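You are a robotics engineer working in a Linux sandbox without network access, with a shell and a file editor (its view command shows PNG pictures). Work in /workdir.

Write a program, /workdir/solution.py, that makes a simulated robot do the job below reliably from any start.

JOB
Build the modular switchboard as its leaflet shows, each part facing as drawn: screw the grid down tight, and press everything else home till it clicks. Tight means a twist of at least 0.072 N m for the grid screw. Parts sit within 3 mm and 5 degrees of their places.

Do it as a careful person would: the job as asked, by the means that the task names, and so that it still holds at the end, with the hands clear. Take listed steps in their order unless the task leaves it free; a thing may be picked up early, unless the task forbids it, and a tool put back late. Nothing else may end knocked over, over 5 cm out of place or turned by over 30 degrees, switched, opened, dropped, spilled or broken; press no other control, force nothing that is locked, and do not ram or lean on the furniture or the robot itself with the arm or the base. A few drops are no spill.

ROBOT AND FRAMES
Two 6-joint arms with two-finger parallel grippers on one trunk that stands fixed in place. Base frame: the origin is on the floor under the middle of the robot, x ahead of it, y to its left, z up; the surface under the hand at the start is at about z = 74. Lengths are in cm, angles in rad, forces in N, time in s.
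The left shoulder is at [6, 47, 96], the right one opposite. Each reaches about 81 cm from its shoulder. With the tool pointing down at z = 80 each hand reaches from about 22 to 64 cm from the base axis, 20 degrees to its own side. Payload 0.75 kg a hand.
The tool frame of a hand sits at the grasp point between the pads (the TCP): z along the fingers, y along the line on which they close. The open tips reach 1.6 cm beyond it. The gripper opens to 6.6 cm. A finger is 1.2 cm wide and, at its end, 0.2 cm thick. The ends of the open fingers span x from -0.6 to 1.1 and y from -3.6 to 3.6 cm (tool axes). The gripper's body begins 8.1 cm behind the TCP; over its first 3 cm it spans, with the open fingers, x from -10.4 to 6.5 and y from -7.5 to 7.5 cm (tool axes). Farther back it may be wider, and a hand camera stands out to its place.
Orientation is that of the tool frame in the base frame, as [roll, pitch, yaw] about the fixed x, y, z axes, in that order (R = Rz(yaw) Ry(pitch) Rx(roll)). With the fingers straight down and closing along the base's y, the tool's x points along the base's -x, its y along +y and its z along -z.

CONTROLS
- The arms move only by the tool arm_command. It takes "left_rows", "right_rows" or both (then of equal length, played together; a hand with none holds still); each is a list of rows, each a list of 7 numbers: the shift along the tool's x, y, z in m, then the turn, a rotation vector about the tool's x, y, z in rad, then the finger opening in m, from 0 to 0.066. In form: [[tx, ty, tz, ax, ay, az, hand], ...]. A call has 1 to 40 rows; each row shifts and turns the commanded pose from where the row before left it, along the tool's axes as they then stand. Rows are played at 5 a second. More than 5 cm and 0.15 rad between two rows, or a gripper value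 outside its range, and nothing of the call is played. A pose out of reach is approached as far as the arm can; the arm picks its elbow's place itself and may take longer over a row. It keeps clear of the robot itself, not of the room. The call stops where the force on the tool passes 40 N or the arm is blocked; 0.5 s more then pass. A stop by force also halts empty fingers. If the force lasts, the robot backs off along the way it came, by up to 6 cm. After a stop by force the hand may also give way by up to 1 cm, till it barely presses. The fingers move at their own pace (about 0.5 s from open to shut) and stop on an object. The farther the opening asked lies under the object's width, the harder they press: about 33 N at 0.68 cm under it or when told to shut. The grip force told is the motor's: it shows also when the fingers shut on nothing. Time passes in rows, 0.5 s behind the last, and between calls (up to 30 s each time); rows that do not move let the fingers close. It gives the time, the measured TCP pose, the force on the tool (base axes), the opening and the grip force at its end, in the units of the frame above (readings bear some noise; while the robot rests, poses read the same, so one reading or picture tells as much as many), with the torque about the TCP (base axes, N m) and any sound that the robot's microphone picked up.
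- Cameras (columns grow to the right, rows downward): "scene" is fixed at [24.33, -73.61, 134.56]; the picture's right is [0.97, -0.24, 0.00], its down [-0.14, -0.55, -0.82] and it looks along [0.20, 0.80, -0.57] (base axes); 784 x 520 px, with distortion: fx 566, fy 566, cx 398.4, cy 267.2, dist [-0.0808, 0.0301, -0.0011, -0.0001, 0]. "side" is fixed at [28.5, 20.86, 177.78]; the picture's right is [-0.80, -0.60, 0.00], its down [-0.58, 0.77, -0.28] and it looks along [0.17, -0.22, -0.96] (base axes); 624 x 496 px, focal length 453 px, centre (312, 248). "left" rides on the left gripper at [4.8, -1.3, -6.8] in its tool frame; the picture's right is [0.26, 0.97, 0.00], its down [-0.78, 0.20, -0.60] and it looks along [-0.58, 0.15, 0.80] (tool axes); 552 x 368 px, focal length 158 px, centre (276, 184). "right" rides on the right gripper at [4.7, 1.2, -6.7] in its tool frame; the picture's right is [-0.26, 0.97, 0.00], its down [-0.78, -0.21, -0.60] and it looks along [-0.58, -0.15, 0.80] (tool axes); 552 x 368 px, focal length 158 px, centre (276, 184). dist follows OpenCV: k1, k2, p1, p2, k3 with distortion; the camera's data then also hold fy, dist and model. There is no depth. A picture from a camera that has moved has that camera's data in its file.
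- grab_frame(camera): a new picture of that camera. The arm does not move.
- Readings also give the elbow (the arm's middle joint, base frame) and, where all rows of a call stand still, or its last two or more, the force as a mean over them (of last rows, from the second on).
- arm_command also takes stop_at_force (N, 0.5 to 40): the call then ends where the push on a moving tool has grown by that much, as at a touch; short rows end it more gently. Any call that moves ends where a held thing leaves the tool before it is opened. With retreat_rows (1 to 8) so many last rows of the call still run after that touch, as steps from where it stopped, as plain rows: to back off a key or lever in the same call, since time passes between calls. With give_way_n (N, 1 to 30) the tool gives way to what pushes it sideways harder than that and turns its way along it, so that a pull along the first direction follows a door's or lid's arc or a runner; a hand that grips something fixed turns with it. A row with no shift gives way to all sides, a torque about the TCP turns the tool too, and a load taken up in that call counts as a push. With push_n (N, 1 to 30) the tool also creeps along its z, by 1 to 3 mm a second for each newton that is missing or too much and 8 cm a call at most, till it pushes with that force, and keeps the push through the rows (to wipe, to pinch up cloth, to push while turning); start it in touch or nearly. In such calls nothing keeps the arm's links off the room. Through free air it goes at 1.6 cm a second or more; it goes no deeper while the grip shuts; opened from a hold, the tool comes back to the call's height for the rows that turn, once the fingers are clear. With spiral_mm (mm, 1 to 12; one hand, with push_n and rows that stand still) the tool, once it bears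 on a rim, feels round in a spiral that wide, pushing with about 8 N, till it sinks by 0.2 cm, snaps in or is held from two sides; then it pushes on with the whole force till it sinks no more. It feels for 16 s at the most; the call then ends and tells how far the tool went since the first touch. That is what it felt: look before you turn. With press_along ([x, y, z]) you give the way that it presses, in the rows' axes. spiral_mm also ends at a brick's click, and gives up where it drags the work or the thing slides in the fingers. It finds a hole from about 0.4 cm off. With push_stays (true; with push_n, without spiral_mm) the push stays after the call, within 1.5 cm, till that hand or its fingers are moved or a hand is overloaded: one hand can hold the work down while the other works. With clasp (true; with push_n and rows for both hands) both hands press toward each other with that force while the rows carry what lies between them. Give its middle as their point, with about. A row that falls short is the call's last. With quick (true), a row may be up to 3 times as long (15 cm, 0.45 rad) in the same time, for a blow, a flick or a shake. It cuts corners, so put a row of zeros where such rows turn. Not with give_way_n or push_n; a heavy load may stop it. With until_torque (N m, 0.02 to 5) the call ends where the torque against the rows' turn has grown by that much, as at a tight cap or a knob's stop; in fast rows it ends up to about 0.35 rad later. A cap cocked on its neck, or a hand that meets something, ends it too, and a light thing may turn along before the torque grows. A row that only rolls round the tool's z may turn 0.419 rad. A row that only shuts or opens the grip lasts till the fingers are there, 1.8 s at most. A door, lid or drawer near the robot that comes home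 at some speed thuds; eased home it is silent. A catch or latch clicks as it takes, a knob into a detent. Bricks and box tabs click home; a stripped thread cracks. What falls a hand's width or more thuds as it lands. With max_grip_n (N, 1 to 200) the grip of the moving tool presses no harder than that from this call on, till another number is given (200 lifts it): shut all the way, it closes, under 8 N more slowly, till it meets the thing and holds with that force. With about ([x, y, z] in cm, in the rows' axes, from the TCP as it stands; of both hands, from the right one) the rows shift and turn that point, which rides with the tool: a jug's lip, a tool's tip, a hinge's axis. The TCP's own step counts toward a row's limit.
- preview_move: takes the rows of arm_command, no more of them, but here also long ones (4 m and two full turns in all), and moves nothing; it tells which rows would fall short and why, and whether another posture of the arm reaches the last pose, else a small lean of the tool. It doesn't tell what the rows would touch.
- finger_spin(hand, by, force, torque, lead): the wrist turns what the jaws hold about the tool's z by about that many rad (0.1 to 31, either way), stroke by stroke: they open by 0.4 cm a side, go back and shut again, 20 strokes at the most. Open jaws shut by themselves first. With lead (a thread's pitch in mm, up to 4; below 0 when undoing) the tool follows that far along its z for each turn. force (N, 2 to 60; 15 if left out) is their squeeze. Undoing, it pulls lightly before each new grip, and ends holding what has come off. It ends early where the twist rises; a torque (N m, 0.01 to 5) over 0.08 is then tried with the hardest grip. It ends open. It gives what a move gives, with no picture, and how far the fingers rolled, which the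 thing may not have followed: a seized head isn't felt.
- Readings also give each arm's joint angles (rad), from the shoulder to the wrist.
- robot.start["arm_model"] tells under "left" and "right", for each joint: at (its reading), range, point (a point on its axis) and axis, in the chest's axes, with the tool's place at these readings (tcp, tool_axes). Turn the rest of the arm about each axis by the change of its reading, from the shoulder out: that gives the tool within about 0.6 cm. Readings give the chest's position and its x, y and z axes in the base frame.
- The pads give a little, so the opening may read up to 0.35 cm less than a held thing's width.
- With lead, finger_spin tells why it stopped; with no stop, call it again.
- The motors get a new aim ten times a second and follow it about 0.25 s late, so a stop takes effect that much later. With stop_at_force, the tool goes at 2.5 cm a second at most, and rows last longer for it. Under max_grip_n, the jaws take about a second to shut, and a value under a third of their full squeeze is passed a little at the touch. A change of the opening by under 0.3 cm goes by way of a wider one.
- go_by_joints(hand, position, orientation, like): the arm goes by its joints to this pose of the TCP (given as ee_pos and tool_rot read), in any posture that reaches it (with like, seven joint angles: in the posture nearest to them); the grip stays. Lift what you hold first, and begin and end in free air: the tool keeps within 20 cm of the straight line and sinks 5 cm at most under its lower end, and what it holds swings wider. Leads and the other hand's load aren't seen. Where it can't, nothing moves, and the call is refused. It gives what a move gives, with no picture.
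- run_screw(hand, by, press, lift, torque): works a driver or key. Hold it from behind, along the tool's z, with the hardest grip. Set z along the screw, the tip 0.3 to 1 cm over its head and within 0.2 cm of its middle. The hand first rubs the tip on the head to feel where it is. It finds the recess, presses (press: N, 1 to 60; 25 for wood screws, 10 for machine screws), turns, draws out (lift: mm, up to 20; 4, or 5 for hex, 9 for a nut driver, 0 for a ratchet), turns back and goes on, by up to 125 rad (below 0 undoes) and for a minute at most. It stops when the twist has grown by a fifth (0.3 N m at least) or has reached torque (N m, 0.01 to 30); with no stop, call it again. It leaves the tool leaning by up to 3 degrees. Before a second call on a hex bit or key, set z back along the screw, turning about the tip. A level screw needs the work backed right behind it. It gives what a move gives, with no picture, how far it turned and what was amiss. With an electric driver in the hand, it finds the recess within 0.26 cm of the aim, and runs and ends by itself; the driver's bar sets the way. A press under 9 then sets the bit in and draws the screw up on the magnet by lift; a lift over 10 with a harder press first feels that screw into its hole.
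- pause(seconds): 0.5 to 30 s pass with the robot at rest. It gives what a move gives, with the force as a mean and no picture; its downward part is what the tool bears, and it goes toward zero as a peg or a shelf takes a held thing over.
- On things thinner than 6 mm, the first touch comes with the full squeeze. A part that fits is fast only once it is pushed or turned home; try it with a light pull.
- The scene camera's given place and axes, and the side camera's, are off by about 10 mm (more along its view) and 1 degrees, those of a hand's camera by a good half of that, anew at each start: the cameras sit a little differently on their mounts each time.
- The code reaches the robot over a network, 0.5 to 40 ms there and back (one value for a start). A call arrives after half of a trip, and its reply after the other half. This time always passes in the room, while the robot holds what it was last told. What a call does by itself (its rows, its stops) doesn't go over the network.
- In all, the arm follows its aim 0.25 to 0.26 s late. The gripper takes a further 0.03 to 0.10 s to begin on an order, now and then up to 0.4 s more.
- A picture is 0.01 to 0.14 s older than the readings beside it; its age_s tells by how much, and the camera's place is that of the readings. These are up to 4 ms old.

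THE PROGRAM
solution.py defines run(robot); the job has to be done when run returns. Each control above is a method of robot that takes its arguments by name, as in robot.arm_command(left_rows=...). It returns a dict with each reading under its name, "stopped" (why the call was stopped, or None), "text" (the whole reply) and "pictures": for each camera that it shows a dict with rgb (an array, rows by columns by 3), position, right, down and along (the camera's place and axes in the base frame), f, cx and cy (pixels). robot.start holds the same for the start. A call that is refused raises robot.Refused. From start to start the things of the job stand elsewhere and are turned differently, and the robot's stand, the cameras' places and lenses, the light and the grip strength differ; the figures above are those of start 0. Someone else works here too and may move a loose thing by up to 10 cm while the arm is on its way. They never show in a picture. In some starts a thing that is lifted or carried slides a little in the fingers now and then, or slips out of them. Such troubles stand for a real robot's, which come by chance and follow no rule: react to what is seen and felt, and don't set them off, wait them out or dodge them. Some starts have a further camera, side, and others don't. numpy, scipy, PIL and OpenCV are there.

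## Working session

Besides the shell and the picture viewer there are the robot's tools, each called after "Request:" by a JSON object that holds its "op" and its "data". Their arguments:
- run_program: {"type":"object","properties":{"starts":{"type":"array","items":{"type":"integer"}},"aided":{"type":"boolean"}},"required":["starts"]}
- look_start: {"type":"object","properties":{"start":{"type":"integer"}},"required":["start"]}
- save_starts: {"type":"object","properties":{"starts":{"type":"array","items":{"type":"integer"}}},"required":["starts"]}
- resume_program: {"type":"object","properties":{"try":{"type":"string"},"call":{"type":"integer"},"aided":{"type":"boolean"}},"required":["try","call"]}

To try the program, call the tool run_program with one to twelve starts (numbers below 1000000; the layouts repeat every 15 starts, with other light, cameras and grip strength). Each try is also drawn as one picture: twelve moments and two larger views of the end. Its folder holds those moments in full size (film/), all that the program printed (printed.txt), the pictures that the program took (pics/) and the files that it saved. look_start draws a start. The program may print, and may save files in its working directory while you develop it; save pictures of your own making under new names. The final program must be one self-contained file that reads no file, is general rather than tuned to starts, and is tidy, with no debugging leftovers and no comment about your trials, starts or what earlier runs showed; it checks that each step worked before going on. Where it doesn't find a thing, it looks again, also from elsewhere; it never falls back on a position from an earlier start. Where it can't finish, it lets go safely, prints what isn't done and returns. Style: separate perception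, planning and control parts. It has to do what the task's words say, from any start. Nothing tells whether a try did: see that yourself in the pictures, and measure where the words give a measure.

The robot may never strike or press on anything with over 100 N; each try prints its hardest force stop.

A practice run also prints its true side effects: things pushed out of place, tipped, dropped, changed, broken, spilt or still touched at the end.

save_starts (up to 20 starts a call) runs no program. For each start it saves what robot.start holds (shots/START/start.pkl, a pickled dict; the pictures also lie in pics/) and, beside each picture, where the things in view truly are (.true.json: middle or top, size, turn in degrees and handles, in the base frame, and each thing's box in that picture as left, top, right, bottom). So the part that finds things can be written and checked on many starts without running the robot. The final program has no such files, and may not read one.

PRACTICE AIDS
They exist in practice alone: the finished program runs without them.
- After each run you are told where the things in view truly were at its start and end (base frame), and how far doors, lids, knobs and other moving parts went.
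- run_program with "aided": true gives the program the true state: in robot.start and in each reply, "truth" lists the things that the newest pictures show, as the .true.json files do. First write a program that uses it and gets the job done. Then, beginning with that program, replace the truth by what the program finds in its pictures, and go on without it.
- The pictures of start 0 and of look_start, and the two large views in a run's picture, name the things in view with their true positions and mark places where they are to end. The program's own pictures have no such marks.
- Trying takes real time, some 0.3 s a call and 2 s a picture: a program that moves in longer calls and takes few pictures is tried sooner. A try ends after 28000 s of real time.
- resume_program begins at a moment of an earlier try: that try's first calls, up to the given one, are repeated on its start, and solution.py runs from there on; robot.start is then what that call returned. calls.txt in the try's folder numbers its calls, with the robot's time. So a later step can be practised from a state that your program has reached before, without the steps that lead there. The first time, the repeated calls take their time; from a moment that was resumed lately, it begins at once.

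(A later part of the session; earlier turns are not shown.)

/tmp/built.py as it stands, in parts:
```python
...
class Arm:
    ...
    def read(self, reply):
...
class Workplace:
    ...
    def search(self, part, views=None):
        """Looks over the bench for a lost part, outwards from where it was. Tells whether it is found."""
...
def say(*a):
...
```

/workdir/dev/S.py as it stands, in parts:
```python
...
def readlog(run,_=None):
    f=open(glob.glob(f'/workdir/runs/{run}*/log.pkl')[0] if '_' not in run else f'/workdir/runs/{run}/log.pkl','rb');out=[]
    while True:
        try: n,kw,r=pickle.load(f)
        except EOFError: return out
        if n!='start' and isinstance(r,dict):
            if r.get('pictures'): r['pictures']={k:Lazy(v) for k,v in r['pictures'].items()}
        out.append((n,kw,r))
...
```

View /workdir/v/a.png

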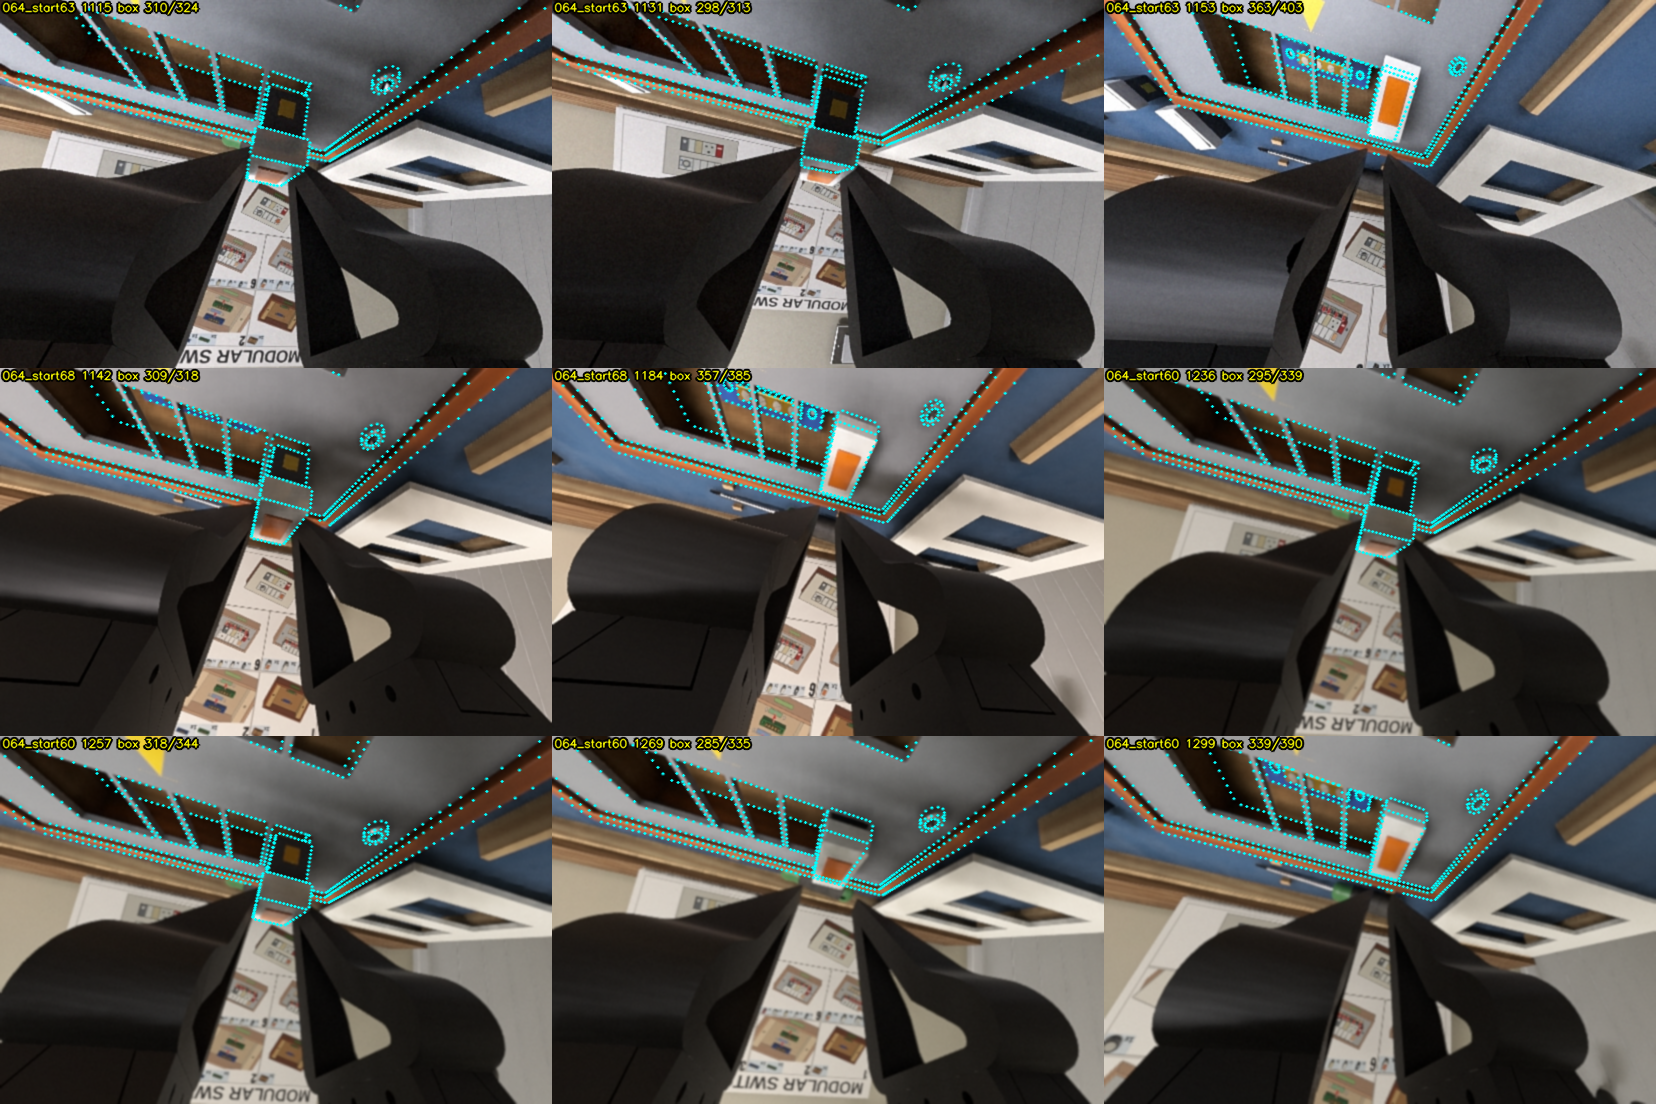

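```bash
cd /workdir && cat > /tmp/a.py <<'E'
import glob,re
for f in sorted(glob.glob('runs/057*/say.txt')+glob.glob('runs/064*/say.txt')):
    L=open(f).read().split('\n');cur=None;out=[];g=''
    for l in L:
        if ' grid <' in l: g=l.split('grid')[1].split('>')[0]
        if ' SEAT ' in l:
            cur=None
            if re.search('amber|rocker|fan reg|red pow|socket|blank|bell',l): cur=[l.split()[0],l.split()[5][:5]];out.append(cur)
        elif cur is not None:
            if 'PLAN' in l and ' True ' in l: m=re.findall(r'\] y(\S+) t(\S+)',l);cur+=['R' if ' right ' in l else 'L','y%.0f t%.0f'%tuple(map(float,m[-1]))]
            m=re.search(r' (lower|push|press|spiral) \S* ?<(\S+) (\S+) (\S+)\|.*> \[\S+ +\S+ +(\S+) *\]',l)
            if m: cur.append({'lower':'l','push':'p','press':'P','spiral':'s'}[m.group(1)]+m.group(4)+('/%.0f'%float(m.group(5)) if m.group(1)!='lower' or int(m.group(4))<130 else ''))
            if 'snap' in l: cur.append('*')
            if 'pop' in l and 'heard' in l: cur.append('POP')
            if 'FAILURE' in l: cur.append('F')
    if out and f[5:16] in ('057_start45','057_start48','057_start52','057_start59','064_start60','064_start61','057_start50'):
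        print(f[5:16],g)
        for c in out: print('   ',' '.join(c))
E
python3 - < /tmp/a.py | cut -c1-170;  grep " grid <" runs/064_start6[038]/say.txt | awk -F: '{a[$1]=b[$1]" | "$2; b[$1]=$2} END{for(k in a) print k,a[k]}'
```

```text
057_start45 
    [1000] amber L y-90 t30 l156 l69/8 p67/8 p52/14 P14/10 * P-33/14
    [1090] white L y-90 t30 F L y-90 t30 l155 l30/1 * p0/10
    [1172] white L y-90 t36 l210 l148 l8/5 * p-4/10
    [1248] white F L y-90 t42 l147 l24/4 * p12/11
    [1314] fan R y90 t36 l147 l22/2 * p4/10
    [1347] red L y-90 t30 l208 l155 l15/3 * p1/10
    [1406] socke R y90 t36 l166 l23/3 * p3/10
    [1446] cream R y90 t24 l152 l72/6 p63/9 p47/14 P24/9 * P-18/15
    [1501] white R y90 t18 l147 l119/16 p121/7 p119/16 * P-12/11
    [1543] grey R y90 t12 l154 l21/2 * p-10/12
057_start50 
    [704] amber L y0 t6 l153 l60/9 p58/8 p48/14 P11/8 * P-27/13
    [785] white L y-90 t0 F L y-90 t0 l210 l151 l115/17 * p-9/11
    [853] white R y90 t36 l139 l12/3 * p1/8 POP * P-14/8
    [897] white L y-90 t6 l154 l17/2 * p-4/12
    [956] fan R y90 t24 l140 l18/2 * p2/10
    [993] red R y90 t36 l151 l34/2 * p0/12
    [1022] socke R y90 t24 l141 l15/3 * p2/10
    [1054] cream R y90 t18 l149 l72/8 p67/8 p47/15 P15/9 * P-16/15
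    [1108] white R y90 t12 l142 l14/2 * p-2/12
    [1141] grey L y-90 t0 l143 l3/3 * p-9/12
057_start52 
    [706] amber L y-90 t18 l158 l56/12 p55/7 * p0/14
    [737] white L y-90 t0 l149 l13/1 * p-1/10
    [767] white L y-90 t0 l153 l18/2 * p-3/8
    [793] white L y-90 t0 l161 l19/2 * p-2/12
    [842] fan L y90 t0 l152 l15/2 * p1/11
    [899] red L y-90 t24 l148 l15/5 * p7/11
    [925] socke L y90 t0 l144 l6/3 * p-5/9
    [980] cream L y-90 t0 l153 l57/11 p56/9 p30/11 P28/10 * P-5/14
    [1051] white R y90 t36 F L y-90 t0 l150 l2/3 * p-9/9
    [1117] grey R y90 t30 F R y90 t24 l152 l33/2 p-4/9 * P-12/6
057_start59 
    [944] amber L y-90 t18 l160 l73/12 p71/8 p49/11 P17/8 P9/12 * P-5/18
    [1025] white L y-90 t18 l143 l18/4 * p10/11
    [1083] white R y90 t30 l156 l17/1 * p0/11
    [1110] white R y90 t30 l153 l32/3 * p4/10
    [1158] fan R y90 t18 l138 l13/2 * p-1/9
    [1190] red R y90 t30 l200 l143 l9/2 * p-7/11
    [1226] socke R y90 t24 l137 l13/2 * p-4/12
    [1265] cream R y90 t12 l151 l67/9 p64/8 p24/11 P29/10 * P13/14
    [1317] white R y90 t6 l139 l120/17 p121/6 p119/16 * P-19/10
    [1387] grey R y-90 t0 l153 l7/2 * p-11/11
064_start60  <4 8 -3|0.0 0.0 0.1
    [1186] amber L y0 t42 l214 l158 l73/9 p71/10 p56/15 P12/9 P-2/13 P-17/18 F L y0 t24 F L y0 t24 l236 l230 s208/2 l229 s134/1 l80/9 p80/8 p56/12 P5/9 P-5/13 *
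    [1418] white L y-90 t30 l140 l22/2 * p0/11
    [1455] white L y-90 t36 F L y-90 t36 l224 l221 s223/6 l226 * s5/0 l5/1
    [1578] white L y-90 t42 l218 l218 s76/1 l44/8 p42/9 * P-35/9
    [1676] fan R y90 t36 l170 l30/3 * p0/9
    [1709] red R y90 t42 l141 l10/1 * p-5/10
    [1737] socke R y90 t36 l154 l130 p131/9 p16/2 *
    [1769] cream R y90 t24 l163 l68/7 p63/9 p45/12 P24/10 P21/12 * P6/19
    [1828] white R y90 t18 l166 l118/13 p119/7 p117/16 * P-17/11
    [1866] grey R y90 t12 l155 l16/2 * p-9/14
064_start61  <2 3 -2|-0.0 0.0 -0.1
    [888] amber R y90 t36 l158 l74/7 p66/8 p49/14 P18/9 * P-16/11
    [947] white L y-90 t6 l146 l16/3 * p1/11
    [985] white R y90 t24 l145 l6/2 * p-8/13
    [1015] white R y90 t18 l139 l13/2 * p-0/10
    [1042] fan R y90 t6 l148 l11/3 * p1/12
    [1082] red R y90 t18 l149 l8/4 * p-3/12
    [1119] socke R y90 t12 l151 l13/2 * p-2/10
    [1154] cream R y90 t6 l155 l54/10 p53/8 p23/10 P26/9 * P27/14
    [1202] white R y90 t6 l147 l130 p132/5 p130/17 * P-16/8
    [1242] grey R y-90 t0 l155 l116/18 p119/7 p116/16 * P-17/8
runs/064_start60/say.txt [822] grid <5 10 -2|0.0 0.0 0.1> 96 99 [0.01 0.01] | [1186] grid <4 8 -3|0.0 0.0 0.1> 102 106 [0.01 0.02]
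runs/064_start63/say.txt [692] grid <-1 -2 1|0.0 -0.0 -0.3> 96 96 [0.01 0.01] | [1090] grid <-0 -2 0|-0.0 0.0 -0.3> 99 99 [0.01 0.02]
runs/064_start68/say.txt [661] grid <1 1 -0|0.0 -0.0 -0.0> 85 85 [0.01 0.01] | [1091] grid <1 1 -0|-0.0 0.0 -0.1> 93 93 [0.01 0.02]
```

```bash
cd /workdir && cat > /tmp/a.py <<'E'
from dev.S import *
for r,a,b in (('064_start60',1262,1420),('064_start68',1147,1190),('064_start63',1135,1175),('064_start61',915,948)):
    LG=readlog(r);print(r)
    for i in range(a,b):
        n,kw,x=LG[i]
        if isinstance(x,str): continue
        if x.get('heard'): print(i,n,'HEARD',x['heard'])
        if 'push_n' in kw: print(i,'push',kw['push_n'],[l for l in x['text'].split('\n') if not l.startswith(('left_','right_','chest','clock','truth'))])
        if x.get('truth') and n=='grab_frame':
            t=[t for t in x['truth'] if 'amber' in t['name']]
            if t and t[0]['centre'][2]>79 and t[0]['centre'][2]<80.8: print(i,{k:v for k,v in t[0].items() if k not in('name','box','handles')})
E
python3 - < /tmp/a.py | cut -c1-190
```

```text
064_start60
1264 push 7 ["left joints allow a turn about the tool's z of: [4.363, -1.571]"]
1265 push 12.6 ["left joints allow a turn about the tool's z of: [4.363, -1.571]"]
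1269 {'centre': [53.8, 7.7, 79.9], 'size': [2.2, 4.5, 3.5], 'yaw': 89.0, 'tilt': 1, 'foot_top_z': [78.1, 81.7]}
1272 {'centre': [53.8, 7.7, 79.9], 'size': [2.2, 4.5, 3.5], 'yaw': 89.0, 'tilt': 1, 'foot_top_z': [78.1, 81.7]}
1276 push 7 ["left joints allow a turn about the tool's z of: [3.84, -2.094]"]
1279 {'centre': [53.8, 7.7, 79.9], 'size': [2.2, 4.5, 3.5], 'yaw': 90.0, 'tilt': 1, 'foot_top_z': [78.1, 81.6]}
1282 {'centre': [53.8, 7.7, 79.9], 'size': [2.2, 4.5, 3.5], 'yaw': 90.0, 'tilt': 1, 'foot_top_z': [78.1, 81.6]}
1286 push 11.9 ["left joints allow a turn about the tool's z of: [3.84, -2.094]"]
1289 {'centre': [53.8, 7.7, 79.7], 'size': [2.2, 4.5, 3.5], 'yaw': 89.0, 'tilt': 3, 'foot_top_z': [77.9, 81.6]}
1292 {'centre': [53.8, 7.7, 79.7], 'size': [2.2, 4.5, 3.5], 'yaw': 89.0, 'tilt': 3, 'foot_top_z': [77.9, 81.6]}
1296 push 17.5 ["left joints allow a turn about the tool's z of: [3.84, -2.094]"]
1299 {'centre': [53.7, 7.7, 79.5], 'size': [2.2, 4.5, 3.5], 'yaw': 89.0, 'tilt': 3, 'foot_top_z': [77.6, 81.4]}
1303 {'centre': [53.7, 7.7, 79.5], 'size': [2.2, 4.5, 3.5], 'yaw': 89.0, 'tilt': 3, 'foot_top_z': [77.6, 81.4]}
1308 {'centre': [53.7, 7.7, 79.5], 'size': [2.2, 4.5, 3.5], 'yaw': 89.0, 'tilt': 3, 'foot_top_z': [77.6, 81.4]}
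1313 {'centre': [53.4, 7.7, 80.2], 'size': [2.2, 4.5, 3.5], 'yaw': 89.0, 'tilt': 4, 'foot_top_z': [78.3, 82.1]}
1374 push 4 ["left joints allow a turn about the tool's z of: [4.014, -2.094]", 'the left tool went since the first touch: [-0.61, 0.08, -0.22]', 'stops so far: 1, the hardest at 40 N']
1390 push 4 ["left joints allow a turn about the tool's z of: [4.014, -2.094]", 'the left tool went since the first touch: [-0.47, 0.08, -0.96]', 'stops so far: 1, the hardest at 40 N', 'sto
1393 push 7 ["left joints allow a turn about the tool's z of: [4.014, -2.094]", 'stops so far: 1, the hardest at 40 N']
1394 push 12.6 ["left joints allow a turn about the tool's z of: [4.014, -2.094]", 'stops so far: 1, the hardest at 40 N']
1398 {'centre': [53.7, 7.7, 79.7], 'size': [2.2, 4.5, 3.5], 'yaw': 89.0, 'tilt': 3, 'foot_top_z': [77.9, 81.6]}
1401 {'centre': [53.7, 7.7, 79.7], 'size': [2.2, 4.5, 3.5], 'yaw': 89.0, 'tilt': 3, 'foot_top_z': [77.9, 81.6]}
1405 push 7 ["left joints allow a turn about the tool's z of: [3.84, -2.094]", 'stops so far: 1, the hardest at 40 N']
1408 {'centre': [53.7, 7.7, 79.7], 'size': [2.2, 4.5, 3.5], 'yaw': 90.0, 'tilt': 2, 'foot_top_z': [77.8, 81.5]}
1411 {'centre': [53.7, 7.7, 79.7], 'size': [2.2, 4.5, 3.5], 'yaw': 90.0, 'tilt': 2, 'foot_top_z': [77.8, 81.5]}
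1415 push 11.9 ["left joints allow a turn about the tool's z of: [3.84, -2.094]", 'stops so far: 1, the hardest at 40 N']
1416 go_by_joints HEARD snap
1418 {'centre': [53.7, 7.7, 79.4], 'size': [2.2, 4.5, 3.5], 'yaw': 90.0, 'tilt': 2, 'foot_top_z': [77.6, 81.3]}
064_start68
1149 push 7 ["left joints allow a turn about the tool's z of: [4.189, -1.745]"]
1150 push 12.6 ["left joints allow a turn about the tool's z of: [4.189, -1.745]"]
1154 {'centre': [53.7, 7.6, 79.9], 'size': [2.2, 4.5, 3.5], 'yaw': 90.0, 'tilt': 1, 'foot_top_z': [78.1, 81.7]}
1157 {'centre': [53.7, 7.6, 79.9], 'size': [2.2, 4.5, 3.5], 'yaw': 90.0, 'tilt': 1, 'foot_top_z': [78.1, 81.7]}
1161 push 7 ["left joints allow a turn about the tool's z of: [3.84, -2.094]"]
1164 {'centre': [53.7, 7.6, 79.9], 'size': [2.2, 4.5, 3.5], 'yaw': 89.0, 'tilt': 1, 'foot_top_z': [78.1, 81.7]}
1167 {'centre': [53.7, 7.6, 79.9], 'size': [2.2, 4.5, 3.5], 'yaw': 89.0, 'tilt': 1, 'foot_top_z': [78.1, 81.7]}
1171 push 11.9 ["left joints allow a turn about the tool's z of: [3.84, -2.094]"]
1174 {'centre': [53.7, 7.6, 79.8], 'size': [2.2, 4.5, 3.5], 'yaw': 89.0, 'tilt': 3, 'foot_top_z': [77.9, 81.7]}
1177 {'centre': [53.7, 7.6, 79.8], 'size': [2.2, 4.5, 3.5], 'yaw': 89.0, 'tilt': 3, 'foot_top_z': [77.9, 81.7]}
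1181 push 17.5 ["left joints allow a turn about the tool's z of: [3.84, -2.094]"]
1184 {'centre': [53.7, 7.6, 79.5], 'size': [2.2, 4.5, 3.5], 'yaw': 89.0, 'tilt': 4, 'foot_top_z': [77.6, 81.4]}
1189 {'centre': [53.7, 7.6, 79.5], 'size': [2.2, 4.5, 3.5], 'yaw': 89.0, 'tilt': 4, 'foot_top_z': [77.6, 81.4]}
064_start63
1138 push 7 ["left joints allow a turn about the tool's z of: [4.887, -1.047]"]
1139 push 12.6 ["left joints allow a turn about the tool's z of: [4.887, -1.047]"]
1143 {'centre': [48.3, 7.6, 80.5], 'size': [2.2, 4.5, 3.5], 'yaw': -90.0, 'tilt': 30, 'foot_top_z': [77.9, 83.2]}
1146 {'centre': [48.3, 7.6, 80.5], 'size': [2.2, 4.5, 3.5], 'yaw': -90.0, 'tilt': 30, 'foot_top_z': [77.9, 83.2]}
1150 push 7 ["left joints allow a turn about the tool's z of: [3.84, -2.094]"]
1153 {'centre': [48.3, 7.6, 80.6], 'size': [2.2, 4.5, 3.5], 'yaw': -90.0, 'tilt': 30, 'foot_top_z': [77.9, 83.2]}
1156 {'centre': [48.3, 7.6, 80.6], 'size': [2.2, 4.5, 3.5], 'yaw': -90.0, 'tilt': 30, 'foot_top_z': [77.9, 83.2]}
1160 push 11.9 ["left joints allow a turn about the tool's z of: [3.84, -2.094]"]
1163 {'centre': [48.4, 7.6, 80.5], 'size': [2.2, 4.5, 3.5], 'yaw': -90.0, 'tilt': 30, 'foot_top_z': [77.9, 83.2]}
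1166 {'centre': [48.4, 7.6, 80.5], 'size': [2.2, 4.5, 3.5], 'yaw': -90.0, 'tilt': 30, 'foot_top_z': [77.9, 83.2]}
1170 push 17.5 ["left joints allow a turn about the tool's z of: [3.84, -2.094]"]
1173 {'centre': [48.4, 7.6, 80.5], 'size': [2.2, 4.5, 3.5], 'yaw': -90.0, 'tilt': 30, 'foot_top_z': [77.9, 83.2]}
064_start61
920 push 7 ["right joints allow a turn about the tool's z of: [4.014, -1.92]"]
921 push 12.6 ["right joints allow a turn about the tool's z of: [4.014, -1.92]"]
925 {'centre': [43.7, 7.8, 79.9], 'size': [2.2, 4.5, 3.5], 'yaw': 90.0, 'tilt': 2, 'foot_top_z': [78.1, 81.7]}
930 {'centre': [43.7, 7.8, 79.9], 'size': [2.2, 4.5, 3.5], 'yaw': 90.0, 'tilt': 2, 'foot_top_z': [78.1, 81.7]}
934 push 7 ["left joints allow a turn about the tool's z of: [5.411, -0.698]"]
937 {'centre': [43.7, 7.7, 79.9], 'size': [2.2, 4.5, 3.5], 'yaw': 90.0, 'tilt': 0, 'foot_top_z': [78.1, 81.6]}
940 {'centre': [43.7, 7.7, 79.9], 'size': [2.2, 4.5, 3.5], 'yaw': 90.0, 'tilt': 0, 'foot_top_z': [78.1, 81.6]}
944 arm_command HEARD snap
944 push 11.9 ["left joints allow a turn about the tool's z of: [5.411, -0.698]", 'heard: snap']
947 {'centre': [43.7, 7.7, 79.4], 'size': [2.2, 4.5, 3.5], 'yaw': 90.0, 'tilt': 1, 'foot_top_z': [77.6, 81.2]}
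```

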